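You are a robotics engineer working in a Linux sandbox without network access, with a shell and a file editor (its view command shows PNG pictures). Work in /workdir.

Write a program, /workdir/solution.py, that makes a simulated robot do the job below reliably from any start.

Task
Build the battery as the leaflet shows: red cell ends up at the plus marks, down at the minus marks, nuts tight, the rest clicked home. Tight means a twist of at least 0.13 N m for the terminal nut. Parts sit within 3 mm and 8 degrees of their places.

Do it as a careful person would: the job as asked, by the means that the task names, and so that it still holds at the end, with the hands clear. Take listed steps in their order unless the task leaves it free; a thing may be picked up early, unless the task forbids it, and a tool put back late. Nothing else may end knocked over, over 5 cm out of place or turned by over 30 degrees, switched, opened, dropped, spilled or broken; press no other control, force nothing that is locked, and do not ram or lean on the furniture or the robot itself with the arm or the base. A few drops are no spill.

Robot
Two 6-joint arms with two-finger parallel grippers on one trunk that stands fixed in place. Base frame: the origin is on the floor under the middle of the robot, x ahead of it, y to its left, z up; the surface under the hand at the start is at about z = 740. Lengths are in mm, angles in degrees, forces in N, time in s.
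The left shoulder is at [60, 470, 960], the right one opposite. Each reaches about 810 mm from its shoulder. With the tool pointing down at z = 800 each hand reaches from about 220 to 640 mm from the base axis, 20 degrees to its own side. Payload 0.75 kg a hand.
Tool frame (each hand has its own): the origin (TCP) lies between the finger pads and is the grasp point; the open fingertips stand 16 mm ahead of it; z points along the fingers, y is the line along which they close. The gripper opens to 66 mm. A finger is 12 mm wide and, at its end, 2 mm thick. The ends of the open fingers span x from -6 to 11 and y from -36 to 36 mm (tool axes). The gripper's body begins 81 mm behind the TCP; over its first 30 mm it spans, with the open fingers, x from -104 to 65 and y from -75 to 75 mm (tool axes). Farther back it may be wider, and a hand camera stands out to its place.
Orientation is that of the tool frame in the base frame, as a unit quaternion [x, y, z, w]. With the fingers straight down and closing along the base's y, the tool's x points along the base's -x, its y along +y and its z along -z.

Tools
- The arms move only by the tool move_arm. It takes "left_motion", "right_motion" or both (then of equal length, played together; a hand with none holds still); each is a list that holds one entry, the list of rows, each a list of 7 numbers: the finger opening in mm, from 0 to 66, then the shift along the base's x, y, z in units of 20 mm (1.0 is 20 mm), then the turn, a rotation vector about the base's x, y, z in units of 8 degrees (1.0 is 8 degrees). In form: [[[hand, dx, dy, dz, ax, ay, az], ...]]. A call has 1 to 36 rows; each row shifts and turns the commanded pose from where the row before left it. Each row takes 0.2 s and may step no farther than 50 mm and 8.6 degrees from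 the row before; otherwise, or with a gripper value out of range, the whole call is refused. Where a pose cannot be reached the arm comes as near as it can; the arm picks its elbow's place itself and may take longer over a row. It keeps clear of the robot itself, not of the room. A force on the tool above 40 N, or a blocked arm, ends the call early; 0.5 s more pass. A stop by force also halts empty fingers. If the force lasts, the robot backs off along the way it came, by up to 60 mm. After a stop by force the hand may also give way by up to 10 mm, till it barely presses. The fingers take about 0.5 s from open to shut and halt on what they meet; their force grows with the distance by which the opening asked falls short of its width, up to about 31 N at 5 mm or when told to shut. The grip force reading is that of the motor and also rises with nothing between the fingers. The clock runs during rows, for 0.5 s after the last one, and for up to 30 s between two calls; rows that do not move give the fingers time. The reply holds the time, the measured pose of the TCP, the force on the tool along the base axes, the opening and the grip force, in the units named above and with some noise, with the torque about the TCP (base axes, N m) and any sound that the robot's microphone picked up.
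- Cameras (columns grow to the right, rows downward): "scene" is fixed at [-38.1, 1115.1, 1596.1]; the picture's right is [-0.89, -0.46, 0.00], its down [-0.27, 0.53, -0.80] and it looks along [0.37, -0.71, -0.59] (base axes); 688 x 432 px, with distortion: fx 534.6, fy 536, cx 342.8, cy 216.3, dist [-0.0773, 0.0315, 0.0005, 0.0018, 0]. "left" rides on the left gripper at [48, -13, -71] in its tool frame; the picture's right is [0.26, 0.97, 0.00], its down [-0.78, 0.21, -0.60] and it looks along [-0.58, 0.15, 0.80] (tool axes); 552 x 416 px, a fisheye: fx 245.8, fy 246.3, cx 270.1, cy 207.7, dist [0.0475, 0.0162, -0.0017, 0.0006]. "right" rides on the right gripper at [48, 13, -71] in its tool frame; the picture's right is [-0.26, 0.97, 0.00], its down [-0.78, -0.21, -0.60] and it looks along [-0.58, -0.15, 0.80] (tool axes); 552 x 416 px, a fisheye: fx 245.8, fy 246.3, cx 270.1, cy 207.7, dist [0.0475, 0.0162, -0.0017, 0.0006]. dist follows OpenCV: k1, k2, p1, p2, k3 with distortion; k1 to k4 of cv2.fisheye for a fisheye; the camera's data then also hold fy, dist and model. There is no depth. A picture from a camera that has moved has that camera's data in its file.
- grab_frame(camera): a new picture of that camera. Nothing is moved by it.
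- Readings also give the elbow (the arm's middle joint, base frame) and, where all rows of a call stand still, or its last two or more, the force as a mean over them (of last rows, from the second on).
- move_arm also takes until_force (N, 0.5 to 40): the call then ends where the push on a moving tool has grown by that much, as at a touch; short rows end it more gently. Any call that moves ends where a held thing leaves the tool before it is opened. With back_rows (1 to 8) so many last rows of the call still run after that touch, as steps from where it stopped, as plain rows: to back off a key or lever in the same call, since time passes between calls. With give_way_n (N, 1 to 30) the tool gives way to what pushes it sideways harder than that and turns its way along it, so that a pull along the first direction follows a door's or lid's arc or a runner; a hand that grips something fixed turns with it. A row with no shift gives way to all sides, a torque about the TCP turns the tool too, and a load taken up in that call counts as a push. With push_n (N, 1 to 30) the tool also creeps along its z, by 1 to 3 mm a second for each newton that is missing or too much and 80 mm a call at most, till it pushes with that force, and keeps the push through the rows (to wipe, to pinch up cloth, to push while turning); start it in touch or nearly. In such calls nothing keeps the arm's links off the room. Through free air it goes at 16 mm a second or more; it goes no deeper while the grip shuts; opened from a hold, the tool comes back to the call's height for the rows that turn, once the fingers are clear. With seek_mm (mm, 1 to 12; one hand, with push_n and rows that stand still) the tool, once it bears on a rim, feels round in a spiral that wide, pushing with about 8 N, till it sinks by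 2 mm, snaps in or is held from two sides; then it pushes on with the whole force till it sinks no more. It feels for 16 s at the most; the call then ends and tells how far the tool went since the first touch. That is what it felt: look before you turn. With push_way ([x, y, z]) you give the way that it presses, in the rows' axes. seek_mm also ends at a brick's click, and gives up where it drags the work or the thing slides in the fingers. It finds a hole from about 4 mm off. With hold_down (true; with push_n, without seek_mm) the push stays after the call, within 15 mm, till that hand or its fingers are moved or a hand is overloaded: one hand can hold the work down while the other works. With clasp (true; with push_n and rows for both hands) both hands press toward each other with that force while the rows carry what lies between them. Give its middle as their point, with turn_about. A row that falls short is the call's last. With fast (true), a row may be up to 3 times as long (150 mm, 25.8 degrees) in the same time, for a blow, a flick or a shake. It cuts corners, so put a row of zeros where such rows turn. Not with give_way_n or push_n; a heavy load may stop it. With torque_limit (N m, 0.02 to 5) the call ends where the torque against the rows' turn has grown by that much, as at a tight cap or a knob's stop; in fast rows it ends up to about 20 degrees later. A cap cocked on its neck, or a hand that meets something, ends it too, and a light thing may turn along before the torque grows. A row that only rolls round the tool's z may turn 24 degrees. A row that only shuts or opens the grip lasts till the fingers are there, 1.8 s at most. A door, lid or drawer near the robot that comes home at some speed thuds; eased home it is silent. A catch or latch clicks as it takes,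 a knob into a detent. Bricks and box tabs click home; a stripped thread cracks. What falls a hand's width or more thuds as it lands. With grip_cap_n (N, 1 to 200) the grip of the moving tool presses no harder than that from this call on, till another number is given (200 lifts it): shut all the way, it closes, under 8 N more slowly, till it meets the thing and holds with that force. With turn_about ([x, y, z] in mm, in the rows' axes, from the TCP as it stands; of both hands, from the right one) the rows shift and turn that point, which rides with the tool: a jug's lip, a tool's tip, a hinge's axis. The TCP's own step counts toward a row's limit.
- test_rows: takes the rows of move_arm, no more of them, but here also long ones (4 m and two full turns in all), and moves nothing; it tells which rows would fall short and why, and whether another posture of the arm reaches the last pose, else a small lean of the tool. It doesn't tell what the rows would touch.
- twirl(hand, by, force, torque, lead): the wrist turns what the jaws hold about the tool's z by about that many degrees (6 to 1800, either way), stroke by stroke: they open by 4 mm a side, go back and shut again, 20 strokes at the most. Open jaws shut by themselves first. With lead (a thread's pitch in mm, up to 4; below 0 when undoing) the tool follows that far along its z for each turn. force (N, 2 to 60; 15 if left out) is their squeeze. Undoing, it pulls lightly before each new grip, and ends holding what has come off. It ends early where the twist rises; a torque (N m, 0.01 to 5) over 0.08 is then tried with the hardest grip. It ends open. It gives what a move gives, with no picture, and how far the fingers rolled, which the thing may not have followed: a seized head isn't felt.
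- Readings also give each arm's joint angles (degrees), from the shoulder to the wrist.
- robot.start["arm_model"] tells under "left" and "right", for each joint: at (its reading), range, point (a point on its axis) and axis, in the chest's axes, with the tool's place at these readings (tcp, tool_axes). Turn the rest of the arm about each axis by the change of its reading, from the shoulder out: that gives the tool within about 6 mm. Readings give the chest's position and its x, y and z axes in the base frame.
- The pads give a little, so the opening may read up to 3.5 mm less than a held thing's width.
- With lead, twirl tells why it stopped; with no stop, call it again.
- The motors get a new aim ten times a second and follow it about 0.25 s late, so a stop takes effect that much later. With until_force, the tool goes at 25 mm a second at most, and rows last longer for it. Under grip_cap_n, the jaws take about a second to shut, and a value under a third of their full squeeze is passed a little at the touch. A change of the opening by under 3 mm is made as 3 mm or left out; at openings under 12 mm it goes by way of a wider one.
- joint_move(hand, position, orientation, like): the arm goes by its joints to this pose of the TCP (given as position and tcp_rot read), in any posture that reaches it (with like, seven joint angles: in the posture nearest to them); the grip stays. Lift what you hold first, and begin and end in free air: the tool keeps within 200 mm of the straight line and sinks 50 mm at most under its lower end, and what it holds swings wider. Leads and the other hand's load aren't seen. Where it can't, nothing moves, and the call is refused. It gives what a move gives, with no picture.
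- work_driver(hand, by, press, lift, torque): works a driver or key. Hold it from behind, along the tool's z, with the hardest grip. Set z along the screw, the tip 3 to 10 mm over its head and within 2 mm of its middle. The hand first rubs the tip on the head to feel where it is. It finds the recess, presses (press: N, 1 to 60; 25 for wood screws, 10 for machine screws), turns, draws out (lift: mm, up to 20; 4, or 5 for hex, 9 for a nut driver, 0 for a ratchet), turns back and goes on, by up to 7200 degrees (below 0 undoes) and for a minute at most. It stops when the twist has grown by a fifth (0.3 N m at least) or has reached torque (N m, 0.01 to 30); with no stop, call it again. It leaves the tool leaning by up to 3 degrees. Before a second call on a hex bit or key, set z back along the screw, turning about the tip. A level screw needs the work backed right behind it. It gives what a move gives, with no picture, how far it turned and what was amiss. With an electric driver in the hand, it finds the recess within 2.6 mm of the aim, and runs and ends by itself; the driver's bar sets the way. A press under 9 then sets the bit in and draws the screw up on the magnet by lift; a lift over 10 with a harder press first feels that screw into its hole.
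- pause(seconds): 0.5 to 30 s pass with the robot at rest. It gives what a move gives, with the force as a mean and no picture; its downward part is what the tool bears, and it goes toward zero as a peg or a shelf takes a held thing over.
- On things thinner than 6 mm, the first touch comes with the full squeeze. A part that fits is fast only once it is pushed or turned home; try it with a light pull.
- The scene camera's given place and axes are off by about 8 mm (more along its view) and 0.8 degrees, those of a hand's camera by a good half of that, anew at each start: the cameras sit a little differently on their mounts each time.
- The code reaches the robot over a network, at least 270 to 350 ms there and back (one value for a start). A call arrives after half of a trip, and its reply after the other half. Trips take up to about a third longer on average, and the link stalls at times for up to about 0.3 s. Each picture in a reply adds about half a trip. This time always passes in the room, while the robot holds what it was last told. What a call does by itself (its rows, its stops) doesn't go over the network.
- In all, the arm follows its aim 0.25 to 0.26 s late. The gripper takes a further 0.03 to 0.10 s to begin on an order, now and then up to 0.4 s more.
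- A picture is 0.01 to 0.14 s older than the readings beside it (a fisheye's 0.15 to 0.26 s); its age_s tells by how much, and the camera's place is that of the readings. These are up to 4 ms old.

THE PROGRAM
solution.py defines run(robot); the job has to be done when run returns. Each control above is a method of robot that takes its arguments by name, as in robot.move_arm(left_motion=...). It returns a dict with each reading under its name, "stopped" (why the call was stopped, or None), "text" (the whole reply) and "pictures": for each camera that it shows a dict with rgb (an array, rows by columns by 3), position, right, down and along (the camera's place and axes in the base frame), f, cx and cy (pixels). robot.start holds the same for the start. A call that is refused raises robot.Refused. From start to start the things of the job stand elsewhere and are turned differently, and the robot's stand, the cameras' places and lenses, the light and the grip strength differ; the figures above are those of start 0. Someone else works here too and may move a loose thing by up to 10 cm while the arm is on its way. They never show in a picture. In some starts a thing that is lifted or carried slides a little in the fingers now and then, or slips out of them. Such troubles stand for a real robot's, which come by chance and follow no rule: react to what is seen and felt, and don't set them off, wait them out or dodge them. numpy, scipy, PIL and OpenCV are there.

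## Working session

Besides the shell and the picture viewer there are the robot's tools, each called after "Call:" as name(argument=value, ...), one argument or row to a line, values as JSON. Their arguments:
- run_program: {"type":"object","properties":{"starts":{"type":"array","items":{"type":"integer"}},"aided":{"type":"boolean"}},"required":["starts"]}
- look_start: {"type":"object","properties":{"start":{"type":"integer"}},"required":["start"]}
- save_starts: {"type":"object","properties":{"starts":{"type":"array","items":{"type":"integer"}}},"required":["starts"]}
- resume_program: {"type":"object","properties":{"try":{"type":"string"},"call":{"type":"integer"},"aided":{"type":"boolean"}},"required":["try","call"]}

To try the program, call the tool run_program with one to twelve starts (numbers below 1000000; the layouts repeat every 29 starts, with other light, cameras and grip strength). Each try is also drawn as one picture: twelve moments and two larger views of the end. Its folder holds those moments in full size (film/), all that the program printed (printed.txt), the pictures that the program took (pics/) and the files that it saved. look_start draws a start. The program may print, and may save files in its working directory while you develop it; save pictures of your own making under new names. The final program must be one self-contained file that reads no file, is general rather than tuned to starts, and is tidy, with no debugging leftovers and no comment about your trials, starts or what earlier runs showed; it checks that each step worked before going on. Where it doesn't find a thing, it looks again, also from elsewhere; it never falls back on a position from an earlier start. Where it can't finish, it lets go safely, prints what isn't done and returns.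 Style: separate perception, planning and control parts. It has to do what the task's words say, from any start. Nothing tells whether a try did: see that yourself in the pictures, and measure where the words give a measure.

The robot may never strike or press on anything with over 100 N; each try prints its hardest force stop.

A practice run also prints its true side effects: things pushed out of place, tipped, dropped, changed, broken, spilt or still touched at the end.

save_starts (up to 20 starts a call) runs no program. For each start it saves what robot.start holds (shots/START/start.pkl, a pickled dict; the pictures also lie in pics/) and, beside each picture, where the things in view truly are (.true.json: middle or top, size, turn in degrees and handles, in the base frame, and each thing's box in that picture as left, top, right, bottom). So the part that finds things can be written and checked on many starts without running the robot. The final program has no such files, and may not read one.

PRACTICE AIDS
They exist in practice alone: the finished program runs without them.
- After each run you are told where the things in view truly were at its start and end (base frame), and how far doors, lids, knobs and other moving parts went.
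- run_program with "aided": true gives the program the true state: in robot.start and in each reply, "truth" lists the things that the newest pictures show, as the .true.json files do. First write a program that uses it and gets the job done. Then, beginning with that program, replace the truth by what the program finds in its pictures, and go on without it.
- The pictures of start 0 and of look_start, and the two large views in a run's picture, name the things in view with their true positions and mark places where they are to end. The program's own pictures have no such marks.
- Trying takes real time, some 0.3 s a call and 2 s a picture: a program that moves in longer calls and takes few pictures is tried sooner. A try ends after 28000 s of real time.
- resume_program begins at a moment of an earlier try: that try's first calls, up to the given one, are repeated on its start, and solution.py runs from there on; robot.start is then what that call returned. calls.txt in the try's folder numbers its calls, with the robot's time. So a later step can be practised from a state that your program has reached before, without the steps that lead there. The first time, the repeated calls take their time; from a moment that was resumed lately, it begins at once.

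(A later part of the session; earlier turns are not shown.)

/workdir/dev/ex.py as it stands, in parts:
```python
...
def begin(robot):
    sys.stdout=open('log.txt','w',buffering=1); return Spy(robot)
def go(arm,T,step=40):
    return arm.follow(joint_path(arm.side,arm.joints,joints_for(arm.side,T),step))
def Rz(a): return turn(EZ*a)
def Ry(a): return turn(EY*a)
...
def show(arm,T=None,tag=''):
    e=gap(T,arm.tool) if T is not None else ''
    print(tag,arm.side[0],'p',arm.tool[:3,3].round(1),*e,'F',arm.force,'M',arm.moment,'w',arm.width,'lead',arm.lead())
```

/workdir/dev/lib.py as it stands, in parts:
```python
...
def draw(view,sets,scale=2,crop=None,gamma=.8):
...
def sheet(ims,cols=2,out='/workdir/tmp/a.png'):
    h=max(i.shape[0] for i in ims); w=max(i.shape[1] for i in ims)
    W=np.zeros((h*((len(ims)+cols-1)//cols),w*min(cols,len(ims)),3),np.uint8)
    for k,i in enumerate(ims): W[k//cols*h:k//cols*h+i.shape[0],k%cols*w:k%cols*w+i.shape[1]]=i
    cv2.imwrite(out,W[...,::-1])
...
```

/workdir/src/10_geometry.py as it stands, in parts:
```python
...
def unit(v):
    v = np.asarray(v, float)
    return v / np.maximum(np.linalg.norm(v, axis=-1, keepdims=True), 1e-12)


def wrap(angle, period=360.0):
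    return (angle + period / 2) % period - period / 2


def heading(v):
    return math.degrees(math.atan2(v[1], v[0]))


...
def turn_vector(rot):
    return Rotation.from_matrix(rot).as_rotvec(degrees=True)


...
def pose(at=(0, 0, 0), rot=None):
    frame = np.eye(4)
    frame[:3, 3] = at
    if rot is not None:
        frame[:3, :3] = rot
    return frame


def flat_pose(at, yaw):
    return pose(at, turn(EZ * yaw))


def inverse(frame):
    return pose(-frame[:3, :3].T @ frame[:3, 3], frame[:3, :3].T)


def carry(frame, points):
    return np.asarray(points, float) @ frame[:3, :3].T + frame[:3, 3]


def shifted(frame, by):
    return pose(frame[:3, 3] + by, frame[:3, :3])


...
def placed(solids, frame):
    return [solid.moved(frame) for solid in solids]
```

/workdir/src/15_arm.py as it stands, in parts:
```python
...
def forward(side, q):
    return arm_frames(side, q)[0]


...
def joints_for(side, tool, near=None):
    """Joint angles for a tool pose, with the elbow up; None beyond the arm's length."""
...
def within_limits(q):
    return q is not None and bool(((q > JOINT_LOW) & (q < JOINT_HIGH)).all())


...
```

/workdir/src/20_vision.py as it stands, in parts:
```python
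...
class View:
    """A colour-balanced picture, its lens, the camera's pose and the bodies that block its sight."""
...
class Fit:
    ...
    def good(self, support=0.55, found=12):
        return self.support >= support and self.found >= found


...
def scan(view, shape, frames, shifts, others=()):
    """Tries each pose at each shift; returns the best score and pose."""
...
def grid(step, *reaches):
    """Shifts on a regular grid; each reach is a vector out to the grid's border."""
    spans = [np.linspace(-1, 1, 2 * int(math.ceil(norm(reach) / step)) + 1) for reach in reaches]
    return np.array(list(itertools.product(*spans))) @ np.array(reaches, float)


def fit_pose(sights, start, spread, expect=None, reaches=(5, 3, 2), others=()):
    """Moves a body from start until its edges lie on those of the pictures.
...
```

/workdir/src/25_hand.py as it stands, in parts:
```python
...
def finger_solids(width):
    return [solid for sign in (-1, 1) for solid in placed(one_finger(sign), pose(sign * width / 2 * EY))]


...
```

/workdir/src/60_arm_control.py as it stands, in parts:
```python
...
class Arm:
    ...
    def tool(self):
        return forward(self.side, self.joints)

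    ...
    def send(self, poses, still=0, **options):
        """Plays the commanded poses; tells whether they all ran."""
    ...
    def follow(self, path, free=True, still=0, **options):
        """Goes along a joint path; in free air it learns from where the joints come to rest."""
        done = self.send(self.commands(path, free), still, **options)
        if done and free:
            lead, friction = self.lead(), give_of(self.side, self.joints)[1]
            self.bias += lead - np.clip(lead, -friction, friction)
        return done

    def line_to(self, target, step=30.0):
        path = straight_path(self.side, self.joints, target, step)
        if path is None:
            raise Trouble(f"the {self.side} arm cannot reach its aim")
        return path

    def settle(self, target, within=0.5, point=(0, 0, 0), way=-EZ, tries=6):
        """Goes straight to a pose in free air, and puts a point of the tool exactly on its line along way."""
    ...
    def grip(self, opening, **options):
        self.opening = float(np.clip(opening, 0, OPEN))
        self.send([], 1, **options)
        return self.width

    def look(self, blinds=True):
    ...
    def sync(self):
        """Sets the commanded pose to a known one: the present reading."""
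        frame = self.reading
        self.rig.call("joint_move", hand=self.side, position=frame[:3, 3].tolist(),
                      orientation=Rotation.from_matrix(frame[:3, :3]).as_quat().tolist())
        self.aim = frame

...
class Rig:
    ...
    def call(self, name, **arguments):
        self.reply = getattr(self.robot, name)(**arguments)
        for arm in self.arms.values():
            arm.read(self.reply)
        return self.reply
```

Call:
run_program(
  starts=[5],
  aided=true,
)

```text
start 5: the program ran to its end; ended at 150 s after 77 calls; force stops 0; side effects: none; picture: runs/013_start5/film.png
truly, at the start (base frame, mm): battery housing middle [345.0, 4.0, 786.0], turned -9.0 degrees; battery cell middle [225.0, 195.0, 775.0], turned -66.0 degrees; battery cell middle [458.0, 308.0, 779.0], turned -93.0 degrees; battery cell middle [443.0, 120.0, 775.0], turned -17.0 degrees; battery cell middle [453.0, 208.0, 779.0], turned -93.0 degrees; battery cell middle [513.0, 355.0, 779.0], turned -93.0 degrees; battery cell middle [510.0, 305.0, 779.0], turned -93.0 degrees; battery cell middle [508.0, 255.0, 779.0], turned -93.0 degrees; battery cell middle [530.0, 146.0, 775.0], turned 20.0 degrees; cell spacer middle [664.0, 344.0, 755.0], turned -38.0 degrees; copper contact disc middle [565.0, 45.0, 746.0], turned -83.0 degrees; copper contact disc middle [447.0, -298.0, 746.0], turned -174.0 degrees; terminal nut middle [420.0, -91.0, 747.0], turned 93.0 degrees; terminal nut middle [406.0, -127.0, 747.0], turned -174.0 degrees; battery cover middle [654.0, -307.0, 755.0], turned -102.0 degrees; balance board middle [570.0, -331.0, 762.0], turned -91.0 degrees
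truly, at the end (base frame, mm): battery housing middle [345.0, 4.0, 786.0], turned -9.0 degrees; battery cell middle [225.0, 195.0, 775.0], turned -66.0 degrees; battery cell middle [458.0, 308.0, 779.0], turned -93.0 degrees; battery cell middle [443.0, 120.0, 775.0], turned -17.0 degrees; battery cell middle [453.0, 208.0, 779.0], turned -93.0 degrees; battery cell middle [513.0, 355.0, 779.0], turned -93.0 degrees; battery cell middle [510.0, 305.0, 779.0], turned -93.0 degrees; battery cell middle [508.0, 255.0, 779.0], turned -93.0 degrees; battery cell middle [530.0, 146.0, 775.0], turned 20.0 degrees; cell spacer middle [664.0, 344.0, 755.0], turned -38.0 degrees; copper contact disc middle [565.0, 45.0, 746.0], turned -83.0 degrees; copper contact disc middle [447.0, -298.0, 746.0], turned -174.0 degrees; terminal nut middle [420.0, -91.0, 747.0], turned 93.0 degrees; terminal nut middle [406.0, -127.0, 747.0], turned -174.0 degrees; battery cover middle [654.0, -307.0, 755.0], turned -102.0 degrees; balance board middle [570.0, -331.0, 762.0], turned -91.0 degrees
```

```bash
cd /workdir; cat runs/013_*/log.txt | cut -c1-200
```

```text
right [-0.74 -0.31 -0.62] [ 0.22 -0.14 -0.14] settled 3 [0.06 0.05 1.18] [-0.04 -0.16 -0.04] down [-1.14 -0.65 -1.1 ] bias [ 0.    0.21 -0.14  0.    0.04 -0.14]
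right [0.16 0.17 0.07] [-0.09  0.24  0.08] settled 1 [-0.13  0.06  0.07] [-0.09  0.24  0.08] down [ 0.12  0.94 -0.8 ] bias [ 0.08  0.21 -0.1   0.   -0.07  0.08]
      want [ 0.04  0.1  -0.02  0.04  0.08 -0.15] miss [ 0.15  0.07 -0.23 -0.13 -0.05 -0.11] pt [0.03 1.57 0.6 ]
      want [-0.01  0.    0.   -0.13  0.29  0.21] miss [ 0.03 -0.01  0.08 -0.11  0.03 -0.16] pt [-0.05 -0.59  0.3 ]
      want [-0.01  0.    0.    0.08 -0.12  0.19] miss [ 0.03  0.23 -0.27 -0.05 -0.09 -0.06] pt [ 0.68  1.29 -0.4 ]
      want [-0.01  0.    0.    0.02  0.31  0.11] miss [-0.01  0.    0.19  0.19  0.04  0.18] pt [-1.26 -0.65 -1.4 ]
      want [-0.01  0.    0.   -0.15 -0.25 -0.13] miss [ 0.06  0.07 -0.09 -0.03 -0.1   0.08] pt [ 0.05  0.95 -1.6 ]
      want [-0.01  0.    0.   -0.06  0.18 -0.05] miss [-0.03 -0.01 -0.07  0.11  0.48 -0.22] pt [-1.15 -1.43 -1.1 ]
      want [ 0.    0.84  2.36 -0.   -3.2   0.02] miss [-0.    0.03  0.48  0.06 -0.6   0.1 ] pt [-0.21  0.14 -2.7 ]
right [0.55 0.01 0.79] [ 0.12 -0.11 -0.18] settled 7 [-1.15 -1.43 -1.1 ] [-0.69  0.08  0.16] down [-0.21  0.14 -2.7 ] bias [ 0.12  0.31 -0.12 -0.12  0.18  0.06]
      want [-0.11 -0.2  -0.23 -0.08 -0.3   0.01] miss [ 0.11 -0.02  0.03 -0.15 -0.23  0.21] pt [0.42 0.81 0.  ]
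      want [-0.    0.    0.   -0.03  0.19 -0.01] miss [-0.07  0.05 -0.11 -0.15 -0.09  0.14] pt [1.55 0.26 0.21]
      want [ 0.    0.    0.    0.26  0.24 -0.19] miss [-0.01 -0.04 -0.1   0.1   0.24  0.02] pt [-0.51 -0.05  0.9 ]
      want [-0.    0.    0.   -0.09 -0.07 -0.07] miss [-0.07 -0.08  0.06 -0.06 -0.12 -0.04] pt [ 0.77 -0.12  1.2 ]
      want [ 0.    0.    0.    0.16  0.08 -0.07] miss [ 0.05 -0.   -0.13  0.02  0.02  0.05] pt [0.14 0.93 1.8 ]
      want [-0.    0.    0.   -0.1   0.17  0.01] miss [-0.06 -0.16  0.14 -0.19 -0.19 -0.06] pt [ 1.11 -0.53  2.2 ]
      want [ 0.    1.84  1.64 -0.01 -3.48  0.02] miss [ 0.03  0.16  0.11 -0.04 -0.02 -0.06] pt [-0.76 -0.87 -1.6 ]
right [-2.37 -1.51 -2.4 ] [-0.55  0.49  0.09] settled 7 [ 1.11 -0.53  2.2 ] [-0.01 -0.23  0.09] down [-0.76 -0.87 -1.6 ] bias [-0.11  0.09 -0.16 -0.06  0.15 -0.01]
right [ 1.07 -0.88  0.6 ] [-0.08  0.14 -0.08] settled 4 [ 0.02  0.14 -1.5 ] [ 0.01 -0.36 -0.08] down [-0.97 -0.89  0.2 ] bias [ 0.11  0.3  -0.16 -0.02  0.11  0.07]
right [-1.35  1.58  1.24] [ 0.   -0.   -0.15] settled 7 [ 0.44 -0.5   2.94] [-0.06  0.1  -0.21] down [ 1.53  0.62 -1.1 ] bias [-0.12  0.29 -0.46  0.1   0.1   0.08]
left [-0.52  0.54  0.26] [-0.06 -0.22  0.27] settled 6 [-0.28  0.39  0.26] [ 0.2  0.3 -0.2] down [ 0.53 -0.1  -2.3 ] bias [ 0.03  0.27 -0.39  0.01  0.25 -0.1 ]
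left [ 0.42 -1.09 -0.88] [ 0.26 -0.   -0.12] settled 7 [ 0.61 -0.61  0.32] [-0.51  0.    0.03] down [ 0.57 -1.6   1.51] bias [ 0.04  0.11 -0.07 -0.03  0.19  0.21]
      want [-0.14  0.04 -0.06 -0.15 -0.07 -0.09] miss [ 0.01  0.14 -0.04  0.02  0.02 -0.24] pt [ 0.08  0.19 -0.79]
      want [ 0.    1.64  1.72  0.   -3.36 -0.  ] miss [-0.    0.07 -0.01 -0.23  0.09  0.2 ] pt [-1.11 -0.21 -0.5 ]
left [0.75 1.36 0.01] [ 0.16 -0.04 -0.01] settled 2 [ 0.08  0.19 -0.79] [0.1  0.06 0.24] down [-1.11 -0.21 -0.5 ] bias [ 0.03  0.15 -0.12 -0.06  0.09  0.13]
      want [-0.05 -0.25  0.04 -0.11  0.14 -0.07] miss [-0.1  -0.04 -0.05  0.11  0.15 -0.08] pt [-0.38  0.1   0.52]
      want [ 0.    1.69  1.67  0.   -3.36 -0.01] miss [-0.07 -0.16 -0.1   0.02  0.   -0.24] pt [ 0.17 -1.16  1.6 ]
left [ 0.85 -0.12 -1.58] [ 0.1  -0.06 -0.07] settled 2 [-0.38  0.1   0.52] [ 0.1  -0.06 -0.07] down [ 0.17 -1.16  1.6 ] bias [-0.02  0.06 -0.02 -0.19  0.23  0.13]
left [-2.27  1.47 -1.89] [ 0.24  0.41 -0.02] settled 7 [ 1.92 -0.62  1.61] [-0.24 -0.41 -0.24] down [-0.3  0.3 -1.5] bias [ 0.07  0.19 -0.09 -0.05  0.25  0.1 ]
left [-1.38  0.9  -1.73] [0.04 0.25 0.1 ] settled 7 [-0.26  1.41 -0.12] [ 0.58  0.07 -0.15] down [ 0.06 -0.47  0.  ] bias [ 0.06  0.39 -0.53 -0.06  0.2   0.26]
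```

```bash
cd /workdir; cat > solution.py <<'E'
import sys; sys.path.insert(0,'/workdir/dev')
from ex import *
def run(robot):
    r=begin(robot); rig=Rig(r); L,R=rig.arms['left'],rig.arms['right']; out=[]
    for a in (L,R): a.sync()
    go(R,pose([300,-450,950],DOWN)); a=L
    go(a,pose([300,30,920],Rz(-40)@DOWN)); T0=a.aim; rad=unit((T0[:3,3]-SHOULDER['left'])*[1,1,0]); B=np.array([rad,np.cross(EZ,rad),EZ])
    rng=np.random.default_rng(0)
    for mode in 'abcdefg':
        E=[]
        for k in range(9):
            T=shifted(T0,rad*rng.normal(0,.3)+EZ*rng.normal(0,1)) if mode!='g' else T0
            a.send([shifted(T,30*EZ)])
            if mode in 'ag': a.send([shifted(T,15*EZ),T])
            if mode=='b': a.send([shifted(T,z*EZ) for z in np.linspace(28,0,15)])
            if mode=='c':
                rig.call("joint_move", hand='left', position=T[:3, 3].tolist(),orientation=Rotation.from_matrix(T[:3, :3]).as_quat().tolist()); a.aim=T
            if mode=='d': a.send([T],until_force=25)
            if mode=='e': a.send([shifted(T,15*EZ),T],4)
            if mode=='f': a.send([T])
            E.append(np.r_[B@(carry(a.reading,[0,0,70])-carry(T,[0,0,70])),B@gap(T,a.reading)[1]])
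        E=np.array(E); print(mode,'mean',E.mean(0),'std',E.std(0),'rad',E[:,0],'t',rig.reply['t'])
E
```

```text
(no output)
```

Call:
run_program(
  starts=[5],
  aided=true,
)

```text
start 5: the program ran to its end; ended at 185 s after 130 calls; force stops 0; side effects: none; picture: runs/014_start5/film.png
truly, at the start (base frame, mm): battery housing middle [345.0, 4.0, 786.0], turned -9.0 degrees; battery cell middle [225.0, 195.0, 775.0], turned -66.0 degrees; battery cell middle [458.0, 308.0, 779.0], turned -93.0 degrees; battery cell middle [443.0, 120.0, 775.0], turned -17.0 degrees; battery cell middle [453.0, 208.0, 779.0], turned -93.0 degrees; battery cell middle [513.0, 355.0, 779.0], turned -93.0 degrees; battery cell middle [510.0, 305.0, 779.0], turned -93.0 degrees; battery cell middle [508.0, 255.0, 779.0], turned -93.0 degrees; battery cell middle [530.0, 146.0, 775.0], turned 20.0 degrees; cell spacer middle [664.0, 344.0, 755.0], turned -38.0 degrees; copper contact disc middle [565.0, 45.0, 746.0], turned -83.0 degrees; copper contact disc middle [447.0, -298.0, 746.0], turned -174.0 degrees; terminal nut middle [420.0, -91.0, 747.0], turned 93.0 degrees; terminal nut middle [406.0, -127.0, 747.0], turned -174.0 degrees; battery cover middle [654.0, -307.0, 755.0], turned -102.0 degrees; balance board middle [570.0, -331.0, 762.0], turned -91.0 degrees
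truly, at the end (base frame, mm): battery housing middle [345.0, 4.0, 786.0], turned -9.0 degrees; battery cell middle [225.0, 195.0, 775.0], turned -66.0 degrees; battery cell middle [458.0, 308.0, 779.0], turned -93.0 degrees; battery cell middle [443.0, 120.0, 775.0], turned -17.0 degrees; battery cell middle [453.0, 208.0, 779.0], turned -93.0 degrees; battery cell middle [513.0, 355.0, 779.0], turned -93.0 degrees; battery cell middle [510.0, 305.0, 779.0], turned -93.0 degrees; battery cell middle [508.0, 255.0, 779.0], turned -93.0 degrees; battery cell middle [530.0, 146.0, 775.0], turned 20.0 degrees; cell spacer middle [664.0, 344.0, 755.0], turned -38.0 degrees; copper contact disc middle [565.0, 45.0, 746.0], turned -83.0 degrees; copper contact disc middle [447.0, -298.0, 746.0], turned -174.0 degrees; terminal nut middle [420.0, -91.0, 747.0], turned 93.0 degrees; terminal nut middle [406.0, -127.0, 747.0], turned -174.0 degrees; battery cover middle [654.0, -307.0, 755.0], turned -102.0 degrees; balance board middle [570.0, -331.0, 762.0], turned -91.0 degrees
```

```bash
cd /workdir; cat runs/014_*/log.txt | cut -c1-200
```

```text
a mean [-2.56  1.36 -5.86  0.    0.7   0.2 ] std [0.87 0.16 1.04 0.04 0.12 0.03] rad [-3.11 -1.55 -1.57 -1.68 -3.47 -3.41 -3.25 -3.44 -1.56] t 28.0
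b mean [-1.77  0.44 -5.31 -0.02  0.61  0.14] std [0.65 0.36 0.95 0.04 0.08 0.05] rad [-1.14 -2.97 -2.59 -1.94 -1.5  -1.31 -1.25 -2.17 -1.07] t 71.9
c mean [-1.8   0.28 -5.25 -0.02  0.63  0.08] std [0.46 0.13 0.73 0.04 0.09 0.06] rad [-2.63 -1.61 -2.07 -1.44 -2.44 -1.49 -1.35 -1.28 -1.86] t 91.5
d mean [-2.05  0.32 -5.54 -0.02  0.65  0.04] std [0.95 0.11 1.24 0.04 0.15 0.01] rad [-2.24 -2.02 -2.27 -2.48 -1.43 -1.47 -0.66 -4.28 -1.6 ] t 118.8
e mean [-1.49  0.23 -6.8  -0.03  0.7   0.03] std [0.7  0.22 1.49 0.03 0.14 0.04] rad [-0.57 -0.64 -1.63 -2.4  -2.7  -1.13 -1.95 -1.37 -1.06] t 146.3
f mean [-3.15 -0.1  -6.16  0.    0.84  0.05] std [0.93 0.15 1.1  0.05 0.14 0.02] rad [-2.04 -5.33 -3.9  -2.5  -3.01 -3.16 -3.   -3.13 -2.3 ] t 164.7
g mean [-2.12 -0.25 -4.97 -0.05  0.63  0.04] std [0.83 0.07 1.13 0.04 0.13 0.  ] rad [-4.05 -2.5  -1.23 -1.23 -2.06 -1.5  -1.92 -2.01 -2.6 ] t 184.8
```

```bash
cd /workdir; python - <<'E'
import sys; sys.path.insert(0,'dev')
from lib import *
import json
from PIL import Image
def load(f):
    p=json.load(open(f+'.json')); p['rgb']=np.array(Image.open(f+'.png').convert('RGB')); return p
p=load('runs/011_start5/pics/019_scene'); print({k:v for k,v in p.items() if k!='rgb'})
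q=load('runs/011_start5/pics/020_right')
a=cv2.resize(p['rgb'][40:300,250:520],None,fx=3.2,fy=3.2,interpolation=cv2.INTER_CUBIC); b=cv2.resize(q['rgb'],None,fx=2,fy=2,interpolation=cv2.INTER_CUBIC)
g=lambda i:(255*(i/255.)**.6).astype(np.uint8)
sheet([g(a),g(b)],2)
E
```

```text
{'position': [142.0, 747.6, 1448.2], 'right': [-0.8769, -0.4808, 0.0], 'down': [-0.3029, 0.5525, -0.7765], 'along': [0.3733, -0.6809, -0.6301], 'f': 534.6, 'cx': 342.8, 'cy': 216.3, 'fy': 536.0, 'dist': [-0.0773, 0.0315, 0.0005, 0.0018, 0], 'model': 'radial', 'age_s': 0.027}
```

View /workdir/tmp/a.png

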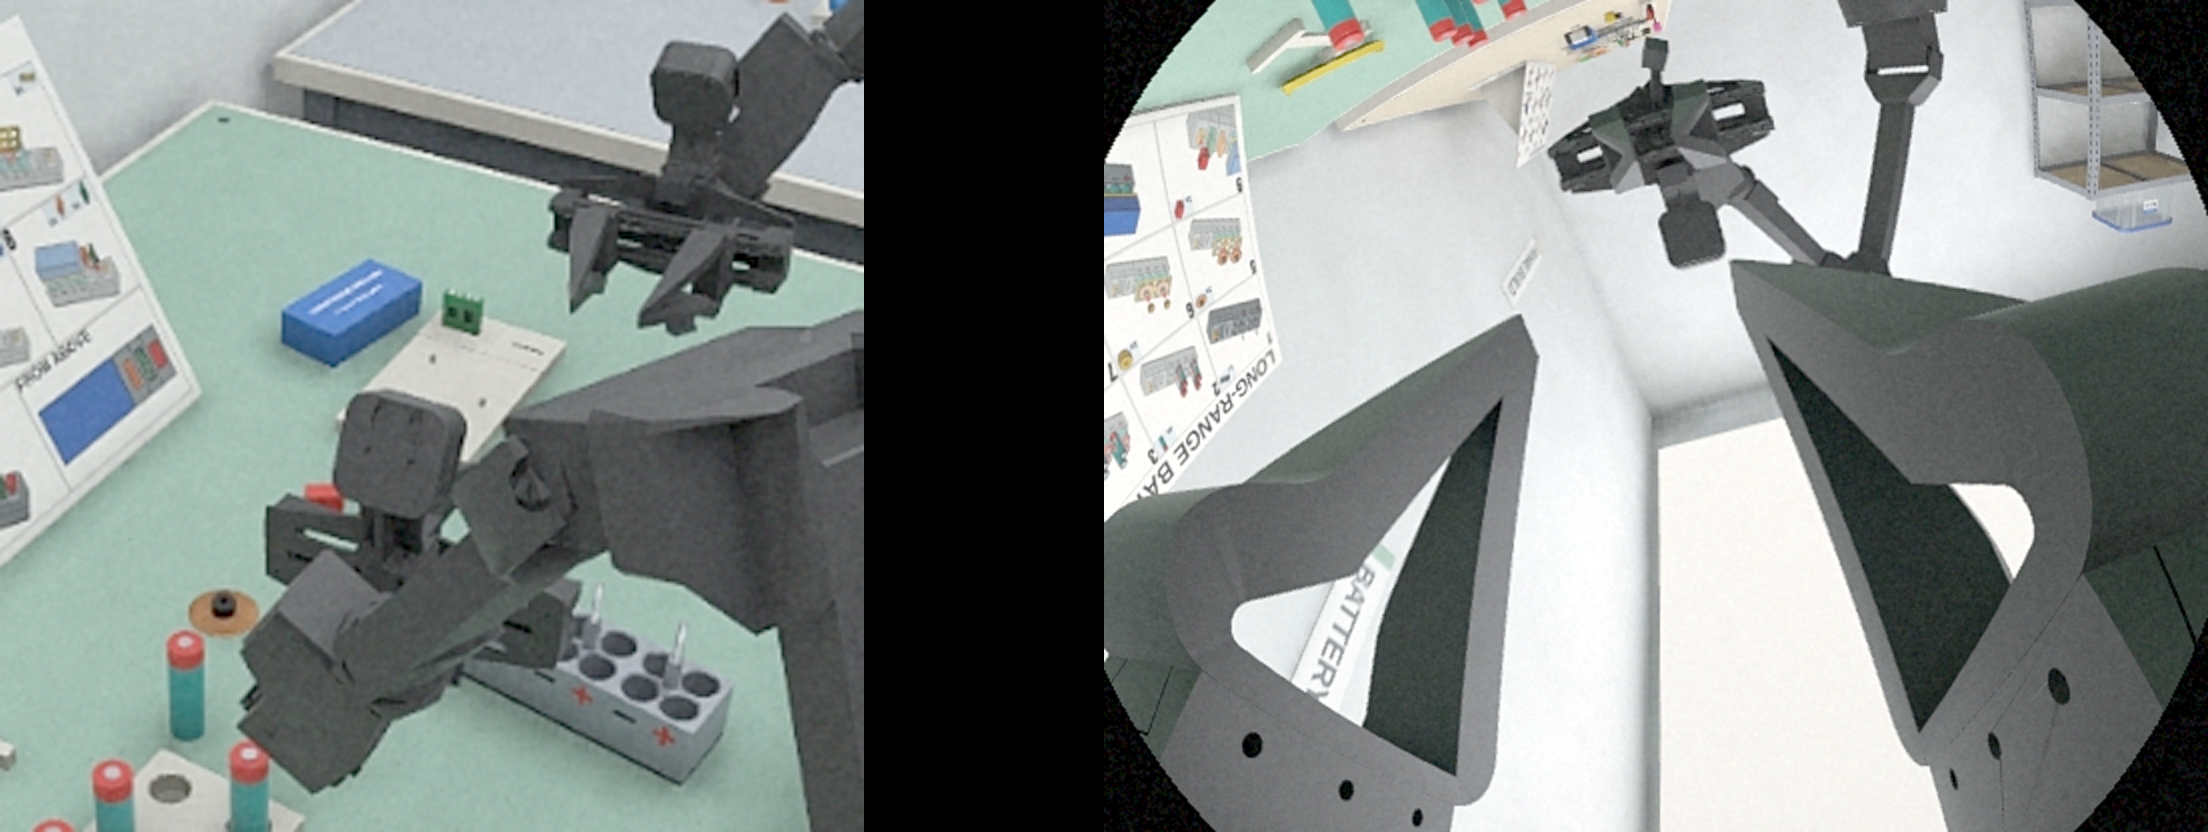

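```bash
cd /workdir
cat > src/40_calibration.py <<'E'
# ======================================================================================
# PERCEPTION 4: the motors' offsets, found from sightings of the housing
# ======================================================================================

OFFSET_SPREAD = np.array([0.7, 0.7, 0.7, 2.5, 2.5, 2.5])
MODEL_SPREAD = np.array([0.8, 0.8, 0.8, 0.4, 0.4, 0.3])


class Calibration:
    """Kalman filter for both arms' joint offsets and for the housing's x, y and heading on the table."""

    def __init__(self):
        self.state = np.zeros(15)
        self.covariance = np.diag(np.r_[OFFSET_SPREAD, OFFSET_SPREAD, 0, 0, 0]**2)

    @staticmethod
    def part(side):
        return slice(0, 6) if side == "left" else slice(6, 12)

    def offsets(self, side):
        return self.state[self.part(side)].copy()

    @property
    def housing(self):
        return flat_pose([*self.state[12:14], TABLE], self.state[14])

    def put_housing(self, frame, spread=100.0):
        self.state[12:] = [*frame[:2, 3], heading(frame[:3, 0])]
        self.covariance[12:], self.covariance[:, 12:] = 0, 0
        self.loosen(spread)

    def loosen(self, spread):
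        self.covariance[12:, 12:] += np.eye(3) * spread**2

    def update(self, side, motors, seen, covariance):
        """Takes in the housing's pose in the tool frame, seen at these motor readings."""
        def miss(state):
            frame = inverse(flat_pose([*state[12:14], TABLE], state[14]))
            frame = frame @ forward(side, motors + state[self.part(side)]) @ seen
            return np.r_[frame[:3, 3], turn_vector(frame[:3, :3])]

        noise, state = 3 * covariance + np.diag(MODEL_SPREAD**2), self.state
        for _ in range(3):
            now = miss(state)
            slopes = np.column_stack([(miss(state + 0.01 * axis) - now) / 0.01 for axis in np.eye(15)])
            gain = self.covariance @ slopes.T @ np.linalg.inv(slopes @ self.covariance @ slopes.T + noise)
            state = self.state - gain @ (now + slopes @ (self.state - state))
        self.state, self.covariance = state, self.covariance - gain @ slopes @ self.covariance
E
cat >> dev/ex.py <<'E'
def truth(r,name): return [t for t in r.start['truth'] if t['name']==name] if isinstance(r.start['truth'],list) else [t for t in r.start['truth']['things'] if t['name']==name]
def aim_at(arm,target,dist,R,off=12):
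    a=np.radians(36-off); ray=R@unit([-np.sin(a),0.1*SIGN[arm.side],np.cos(a)])
    return pose(np.array(target)-ray*dist-R@arm.mount[:3,3],R)
SHOTS=[]
def shot(arm,tag):
    v=arm.look(); SHOTS.append(dict(tag=tag,side=arm.side,pic=arm.rig.robot.last_pic[arm.side],tool=arm.tool,mount=arm.mount,mat=arm.mat,width=arm.width,motors=arm.motors,truth=arm.rig.robot.truth,n=arm.rig.robot.n)); return v
def save(): pickle.dump(SHOTS,open('shots.pkl','wb'))
def see_housing(arm,cal,wide=False,tag='h',shape=None):
    shape=shape or housing_shape
    v=shot(arm,tag); H=cal.housing
    if wide:
        sc,H=scan(v,shape,[H@flat_pose([0,0,dz],a) for a in (-6,-3,0,3,6) for dz in (-8,0,8)],grid(2.5,35*EX,35*EY))
    f=fit_pose([(v,shape)],H,[10,10,10,3,3,4] if wide else [3,3,2,1,1,2],reaches=(8,5,3,2))
    e=inverse(cal.housing)@f.pose
    if f.good(.45):
        seen=inverse(arm.tool)@f.pose
        cal.update(arm.side,arm.motors,seen,f.covariance); arm.offsets=cal.offsets(arm.side); f.pose=arm.tool@seen
    print('  housing',arm.side,'sup %.2f'%f.support,f.found,'res',e[:3,3],turn_vector(e[:3,:3]),'off',arm.offsets,'H',cal.state[12:])
    return f
def calibrate(arm,cal,n=3):
    H=cal.housing; c=carry(H,[0,0,DECK]); hd=heading(c-SHOULDER[arm.side])
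    for k,(roll,dist) in enumerate([(0,210),(70,190),(-70,190)][:n]):
        for lean in (0,10,20,30,40):
            T=aim_at(arm,c,dist,Rz(hd)@Ry(-lean)@DOWN@Rz(roll)); q=joints_for(arm.side,T)
            if within_limits(q) and q[2]>35 and T[2,3]>865: break
        else: continue
        go(arm,T); see_housing(arm,cal,True)
def park(arm): go(arm,pose([330,400*SIGN[arm.side],960],DOWN))
def setup(robot):
    r=begin(robot); rig=Rig(r); L,R=rig.arms['left'],rig.arms['right']
    for a in (R,L): a.sync(); park(a); a.calibrate()
    cal=Calibration(); t=truth(r,'battery housing')[0]; cal.put_housing(flat_pose(t['centre'],t['yaw']),.5)
    for a in (R,L): calibrate(a,cal); park(a)
    return r,rig,L,R,cal
def tip(p,R,back=0):
    """tool pose with the fingertip middle (back mm behind the tip) at p"""
    return pose(np.array(p,float)-R@[3.7,0,16-back],R)
def best_yaw(arm,R): return min((R,R@Rz(180)),key=lambda R:abs(wrap(heading(-R[:,0])-heading(arm.tool[:3,3]-SHOULDER[arm.side]))))
def hop(arm,T,z=900):
    t=arm.tool
    if t[2,3]<z-5: arm.follow(arm.line_to(shifted(t,(z-t[2,3])*EZ)))
    go(arm,shifted(T,max(z-T[2,3],0)*EZ))
def state(r,*names):
    r.grab_frame(camera='scene')
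    for t in r.truth:
        if any(n in t['name'] for n in names): print('   truth',t['name'],t['centre'],t['yaw'],t['tilt'])
E
cat > solution.py <<'E'
import sys; sys.path.insert(0,'/workdir/dev')
from ex import *
def run(robot):
  try:
    r,rig,L,R,cal=setup(robot)
    # move the housing
    H=cal.housing; a=L
    T=tip(carry(H,[10,0,18]),H[:3,:3]@DOWN); print(joints_for('left',T))
    hop(a,T); a.settle(shifted(T,40*EZ),1); shot(a,'pre'); a.settle(T,1); a.grip(0); show(a,T,'gripped'); G=inverse(H)@a.tool
    a.follow(a.line_to(shifted(a.tool,30*EZ)),True,3); show(a,None,'lifted'); print(a.bias); shot(a,'held housing')
    H=flat_pose([270,-35,TABLE],-90); T=H@G; print(joints_for('left',T))
    go(a,shifted(T,30*EZ)); a.settle(shifted(T,5*EZ),1); a.follow(a.line_to(shifted(T,-2*EZ)),False,3); show(a,T,'down')
    a.grip(66); hop(a,a.tool); state(r,'housing')
    t=[t for t in r.truth if 'housing' in t['name']]
    cal.put_housing(flat_pose(t[0]['centre'],t[0]['yaw']) if t else H,1 if t else 10)
    calibrate(L,cal)
    cells=[np.array(t['centre']) for t in truth(r,'battery cell')]; cells.sort(key=lambda c:c[0])
    for k,(hx,hy) in enumerate(HOLES[:2]):
        c=cells[k]; T=tip(c+23*EZ,DOWN); a.opening=40
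        hop(a,T); a.settle(shifted(T,30*EZ),1); shot(a,'cell pre'); a.settle(T,.7); shot(a,'cell around'); a.grip(0); show(a,T,'gripped')
        C=inverse(a.tool)@pose([*carry(a.tool,[3.7,0,16])[:2],c[2]-35])
        hop(a,a.tool); shot(a,'cell held'); show(a)
        H=cal.housing; Rr=best_yaw(a,H[:3,:3]@Rz(45*np.sign(hy))@DOWN); bottom=C[:3,3]
        def at(z): return pose(carry(H,[hx,hy,z])-Rr@bottom,Rr)
        hop(a,at(60)); a.settle(at(58),2); f=see_housing(a,cal,tag='cell over'); H=f.pose if f.good(.45) else cal.housing
        a.settle(at(DECK+4),.7,bottom); shot(a,'cell at'); show(a,at(DECK+4),'at')
        for z in (DECK-4,DECK-12,20,10,5,2,-1):
            a.follow(a.line_to(at(z),5),False,2); print(z,carry(inverse(H)@a.tool,bottom),a.force)
            if carry(inverse(H)@a.tool,bottom)[2]>z+3: break
        shot(a,'cell in'); a.grip(28); hop(a,a.tool); a.grip(66); see_housing(a,cal); state(r,'cell','housing')
    park(L)
  finally: save()
E
```

```text
(no output)
```

Call:
run_program(
  starts=[24],
  aided=true,
)

```text
start 24: the program ran to its end; ended at 214 s after 121 calls; force stops 0; side effects: none; picture: runs/015_start24/film.png
truly, at the start (base frame, mm): battery housing middle [380.0, 28.0, 786.0], turned 0.0 degrees; battery cell middle [285.0, 292.0, 775.0], turned -121.0 degrees; battery cell middle [332.0, 286.0, 775.0], turned -47.0 degrees; battery cell middle [369.0, 126.0, 775.0], turned 21.0 degrees; battery cell middle [452.0, 94.0, 775.0], turned 134.0 degrees; battery cell middle [545.0, 359.0, 779.0], turned -91.0 degrees; battery cell middle [615.0, 357.0, 775.0], turned 62.0 degrees; battery cell middle [543.0, 259.0, 779.0], turned -91.0 degrees; battery cell middle [509.0, 71.0, 775.0], turned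 0.0 degrees; cell spacer middle [646.0, 87.0, 746.0], turned -82.0 degrees; copper contact disc middle [517.0, -36.0, 746.0], turned 111.0 degrees; copper contact disc middle [731.0, -292.0, 746.0], turned 62.0 degrees; terminal nut middle [412.0, -164.0, 747.0], turned -123.0 degrees; terminal nut middle [396.0, -286.0, 747.0], turned -74.0 degrees; battery cover middle [640.0, -226.0, 755.0], turned -89.0 degrees; balance board middle [538.0, -320.0, 762.0], turned -95.0 degrees
truly, at the end (base frame, mm): battery housing middle [275.0, -42.0, 786.0], turned -91.0 degrees; battery cell middle [263.0, 33.0, 779.0], turned -76.0 degrees; battery cell middle [288.0, 32.0, 779.0], turned -93.0 degrees; battery cell middle [369.0, 126.0, 775.0], turned 21.0 degrees; battery cell middle [452.0, 94.0, 775.0], turned 134.0 degrees; battery cell middle [545.0, 359.0, 779.0], turned -91.0 degrees; battery cell middle [615.0, 357.0, 775.0], turned 62.0 degrees; battery cell middle [543.0, 259.0, 779.0], turned -91.0 degrees; battery cell middle [509.0, 71.0, 775.0], turned 0.0 degrees; cell spacer middle [646.0, 87.0, 746.0], turned -82.0 degrees; copper contact disc middle [517.0, -36.0, 746.0], turned 111.0 degrees; copper contact disc middle [731.0, -292.0, 746.0], turned 62.0 degrees; terminal nut middle [412.0, -164.0, 747.0], turned -123.0 degrees; terminal nut middle [396.0, -286.0, 747.0], turned -74.0 degrees; battery cover middle [640.0, -226.0, 755.0], turned -89.0 degrees; balance board middle [538.0, -320.0, 762.0], turned -95.0 degrees
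```

```bash
cd /workdir; cat runs/015_*/log.txt | cut -c1-200
```

```text
  housing right sup 0.94 333 res [-4.4   6.01  0.84] [ 2.72  1.08 -2.8 ] off [ 0.32  0.14 -0.11 -1.84  0.35 -2.16] H [379.98  27.95  -0.07]
  housing right sup 0.95 341 res [ 0.12 -0.5  -0.86] [0.65 0.04 0.05] off [ 0.42  0.21 -0.3  -1.98  0.5  -2.09] H [379.97  27.92  -0.01]
  housing right sup 0.94 288 res [1.22 0.27 1.6 ] [ 0.45 -0.6  -0.03] off [ 0.5   0.38 -0.54 -2.08  0.7  -2.03] H [379.97  27.9    0.05]
  housing left sup 0.94 334 res [-4.43 -6.89  4.23] [-1.89 -0.04 -1.23] off [ 0.2   0.47 -0.03  0.77  0.19 -1.18] H [379.94  27.95   0.01]
  housing left sup 0.94 304 res [0.95 0.77 0.49] [-0.39 -0.58  0.09] off [ 0.15  0.57 -0.18  0.74  0.31 -1.32] H [379.9   27.98   0.09]
  housing left sup 0.91 326 res [-0.17 -0.   -1.22] [ 0.1  -0.05 -0.34] off [ 0.11  0.54 -0.19  0.83  0.35 -1.44] H [379.89  28.01   0.03]
[-52.96  53.68  59.06   0.    67.26 -52.99]
gripped l p [392.6  30.2 770. ] [-0.98  2.17 -3.98] [0.8  0.5  0.05] F [-1.5   1.34  2.84] M [ 0.29  0.21 -0.09] w 54.8 lead [ 0.22  0.12  0.04  0.03 -0.55 -0.03]
lifted l p [391.7  32.8 793. ] F [ 2.31 -3.94 -5.8 ] M [0.02 0.07 0.07] w 54.8 lead [ 0.09 -0.73  0.02  0.12 -0.1  -0.05]
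[ 0.01 -0.44 -0.09 -0.    0.11  0.02]
[-68.05  55.59  56.06   1.    68.52  21.53]
down l p [272.4 -46.6 770.1] [0.19 1.12 0.08] [ 0.19 -0.06  0.06] F [-0.17 -0.34  4.51] M [ 0.21 -0.18  0.08] w 54.8 lead [ 0.17  1.05  0.16 -0.26 -0.37  0.25]
   truth battery housing [273.0, -35.0, 786.0] -90.0 0
  housing left sup 0.94 339 res [ 0.91 -1.12 -0.13] [-0.04 -0.66 -0.18] off [ 0.07  0.65 -0.39  0.94  0.55 -1.54] H [272.46 -35.27 -90.09]
  housing left sup 0.93 328 res [ 0.29 -0.13 -0.23] [-0.38 -0.62  0.01] off [ 0.02  0.72 -0.54  1.03  0.7  -1.6 ] H [272.49 -35.24 -90.12]
  housing left sup 0.94 318 res [ 0.04 -1.14  0.23] [-0.37 -0.49 -0.18] off [-0.    0.76 -0.6   1.09  0.75 -1.55] H [272.3  -35.16 -90.24]
gripped l p [288.9 292.1 813.3] [ 0.19  0.12 -0.71] [-0.06 -0.25  0.23] F [-0.98  0.06  1.7 ] M [ 0.02 -0.04  0.03] w 20.1 lead [ 0.22  0.34  0.17 -0.1   0.07  0.14]
 l p [289.4 291.9 900.6] F [ 0.7 -0.4 -4.1] M [0.04 0.   0.06] w 20.1 lead [-0.24 -0.36 -0.27  0.12  0.07 -0.16]
  housing left sup 0.87 185 res [ 1.22 -0.38  0.12] [ 0.53 -0.18  0.08] off [ 0.01  0.69 -0.47  1.06  0.65 -1.63] H [272.18 -35.3  -90.1 ]
at l p [261.9  41.  855.4] [ 0.21 -0.5  -1.23] [ 0.05 -0.08 -0.15] F [ 0.  -2.3 -3.3] M [ 0.03  0.05 -0.04] w 20.1 lead [ 0.24 -0.63 -0.24 -0.12 -0.1   0.05]
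35.7 [-74.41 -12.6   35.94] [ 0.32 -0.73  1.82]
27.700000000000003 [-74.75 -12.95  27.83] [0.63 0.24 1.32]
20 [-74.16 -12.89  22.5 ] [-0.49 -0.14  9.19]
10 [-73.49 -12.31  21.99] [-3.45  6.84 21.06]
  housing left sup 0.87 196 res [5.44 3.49 0.23] [ 0.39  0.09 -1.02] off [ 0.07  0.38  0.11  0.99  0.24 -1.29] H [272.44 -35.69 -90.53]
   truth battery housing [276.0, -40.0, 786.0] -91.0 0
   truth battery cell [265.0, 35.0, 779.0] -76.0 0
   truth battery cell [332.0, 286.0, 775.0] -47.0 0
   truth battery cell [369.0, 126.0, 775.0] 21.0 0
   truth battery cell [452.0, 94.0, 775.0] 134.0 0
   truth battery cell [545.0, 359.0, 779.0] -91.0 0
   truth battery cell [615.0, 357.0, 775.0] 62.0 0
   truth battery cell [543.0, 259.0, 779.0] -91.0 0
   truth battery cell [509.0, 71.0, 775.0] 0.0 0
   truth cell spacer [646.0, 87.0, 746.0] -82.0 0
gripped l p [334.6 285.8 811.6] [-1.13 -0.21 -2.42] [-0.31  0.14  0.04] F [-1.57  1.05  1.94] M [0.11 0.07 0.01] w 19.8 lead [-0.14  0.23  0.05  0.27 -0.08 -0.2 ]
 l p [335.6 285.8 900.6] F [ 1.5 -0.9 -2.7] M [0.01 0.07 0.08] w 19.5 lead [-0.15 -0.39 -0.33 -0.12  0.1   0.16]
  housing left sup 0.73 149 res [2.91 1.97 0.15] [-0.06 -0.38 -0.77] off [ 0.05  0.27  0.32  1.04  0.08 -1.09] H [272.56 -35.85 -90.87]
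at l p [291.4  33.6 855. ] [ 0.19 -0.07  0.16] [ 0.2  -0.17  0.11] F [-0.4  0.7  0.1] M [0.08 0.02 0.04] w 19.5 lead [ 0.17  0.43 -0.17 -0.06 -0.1   0.1 ]
35.7 [-74.32  12.85  36.25] [ 0.5  -2.13  1.65]
27.700000000000003 [-74.55  12.78  29.18] [-0.05 -0.16  1.6 ]
20 [-74.61  13.36  24.08] [-0.6   0.49  5.97]
  housing left sup 0.76 178 res [ 4.42  0.25 -0.07] [-0.25  0.11 -0.59] off [ 0.04  0.24  0.38  1.1   0.04 -0.89] H [272.53 -36.18 -91.18]
   truth battery housing [275.0, -42.0, 786.0] -91.0 0
   truth battery cell [263.0, 33.0, 779.0] -76.0 0
   truth battery cell [288.0, 32.0, 779.0] -93.0 0
   truth battery cell [369.0, 126.0, 775.0] 21.0 0
   truth battery cell [452.0, 94.0, 775.0] 134.0 0
   truth battery cell [545.0, 359.0, 779.0] -91.0 0
   truth battery cell [615.0, 357.0, 775.0] 62.0 0
   truth battery cell [543.0, 259.0, 779.0] -91.0 0
   truth battery cell [509.0, 71.0, 775.0] 0.0 0
   truth cell spacer [646.0, 87.0, 746.0] -82.0 0
```

```bash
cd /workdir; cat >> dev/lib.py <<'E'
def shots(run):
    S=pickle.load(open(_g.glob(f'/workdir/runs/{run}*/shots.pkl')[0],'rb'))
    for s in S:
        s['view']=View(s['pic'],s['tool']@s['mount'],s['mat'] if s['mat'] is not None else MAT_COLOUR,placed(finger_solids(s['width']),s['tool']))
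    return S
def label(im,t):
    im=im.copy(); cv2.putText(im,str(t),(4,14),0,.5,(255,0,255),1,cv2.LINE_AA); return im
def gallery(run,pick,cols=3,scale=1.1,crop=None):
    S=shots(run); I=[i for i,s in enumerate(S) if (i in pick if not isinstance(pick,str) else any(p in s['tag'] for p in pick.split('|')))]
    sheet([label(draw(S[i]['view'],[],scale,crop,1),'%d %s'%(i,S[i]['tag'])) for i in I],cols)
E
python - <<'E'
import sys; sys.path.insert(0,'/workdir/dev')
from lib import *
S=shots('015'); print([(i,s['tag']) for i,s in enumerate(S)])
gallery('015',[7,11,12,13,14,15,21,22,24],scale=1.3,crop=(70,0,480,330))
E
```

```text
[(0, 'h'), (1, 'h'), (2, 'h'), (3, 'h'), (4, 'h'), (5, 'h'), (6, 'pre'), (7, 'held housing'), (8, 'h'), (9, 'h'), (10, 'h'), (11, 'cell pre'), (12, 'cell around'), (13, 'cell held'), (14, 'cell over'), (15, 'cell at'), (16, 'cell in'), (17, 'h'), (18, 'cell pre'), (19, 'cell around'), (20, 'cell held'), (21, 'cell over'), (22, 'cell at'), (23, 'cell in'), (24, 'h')]
```

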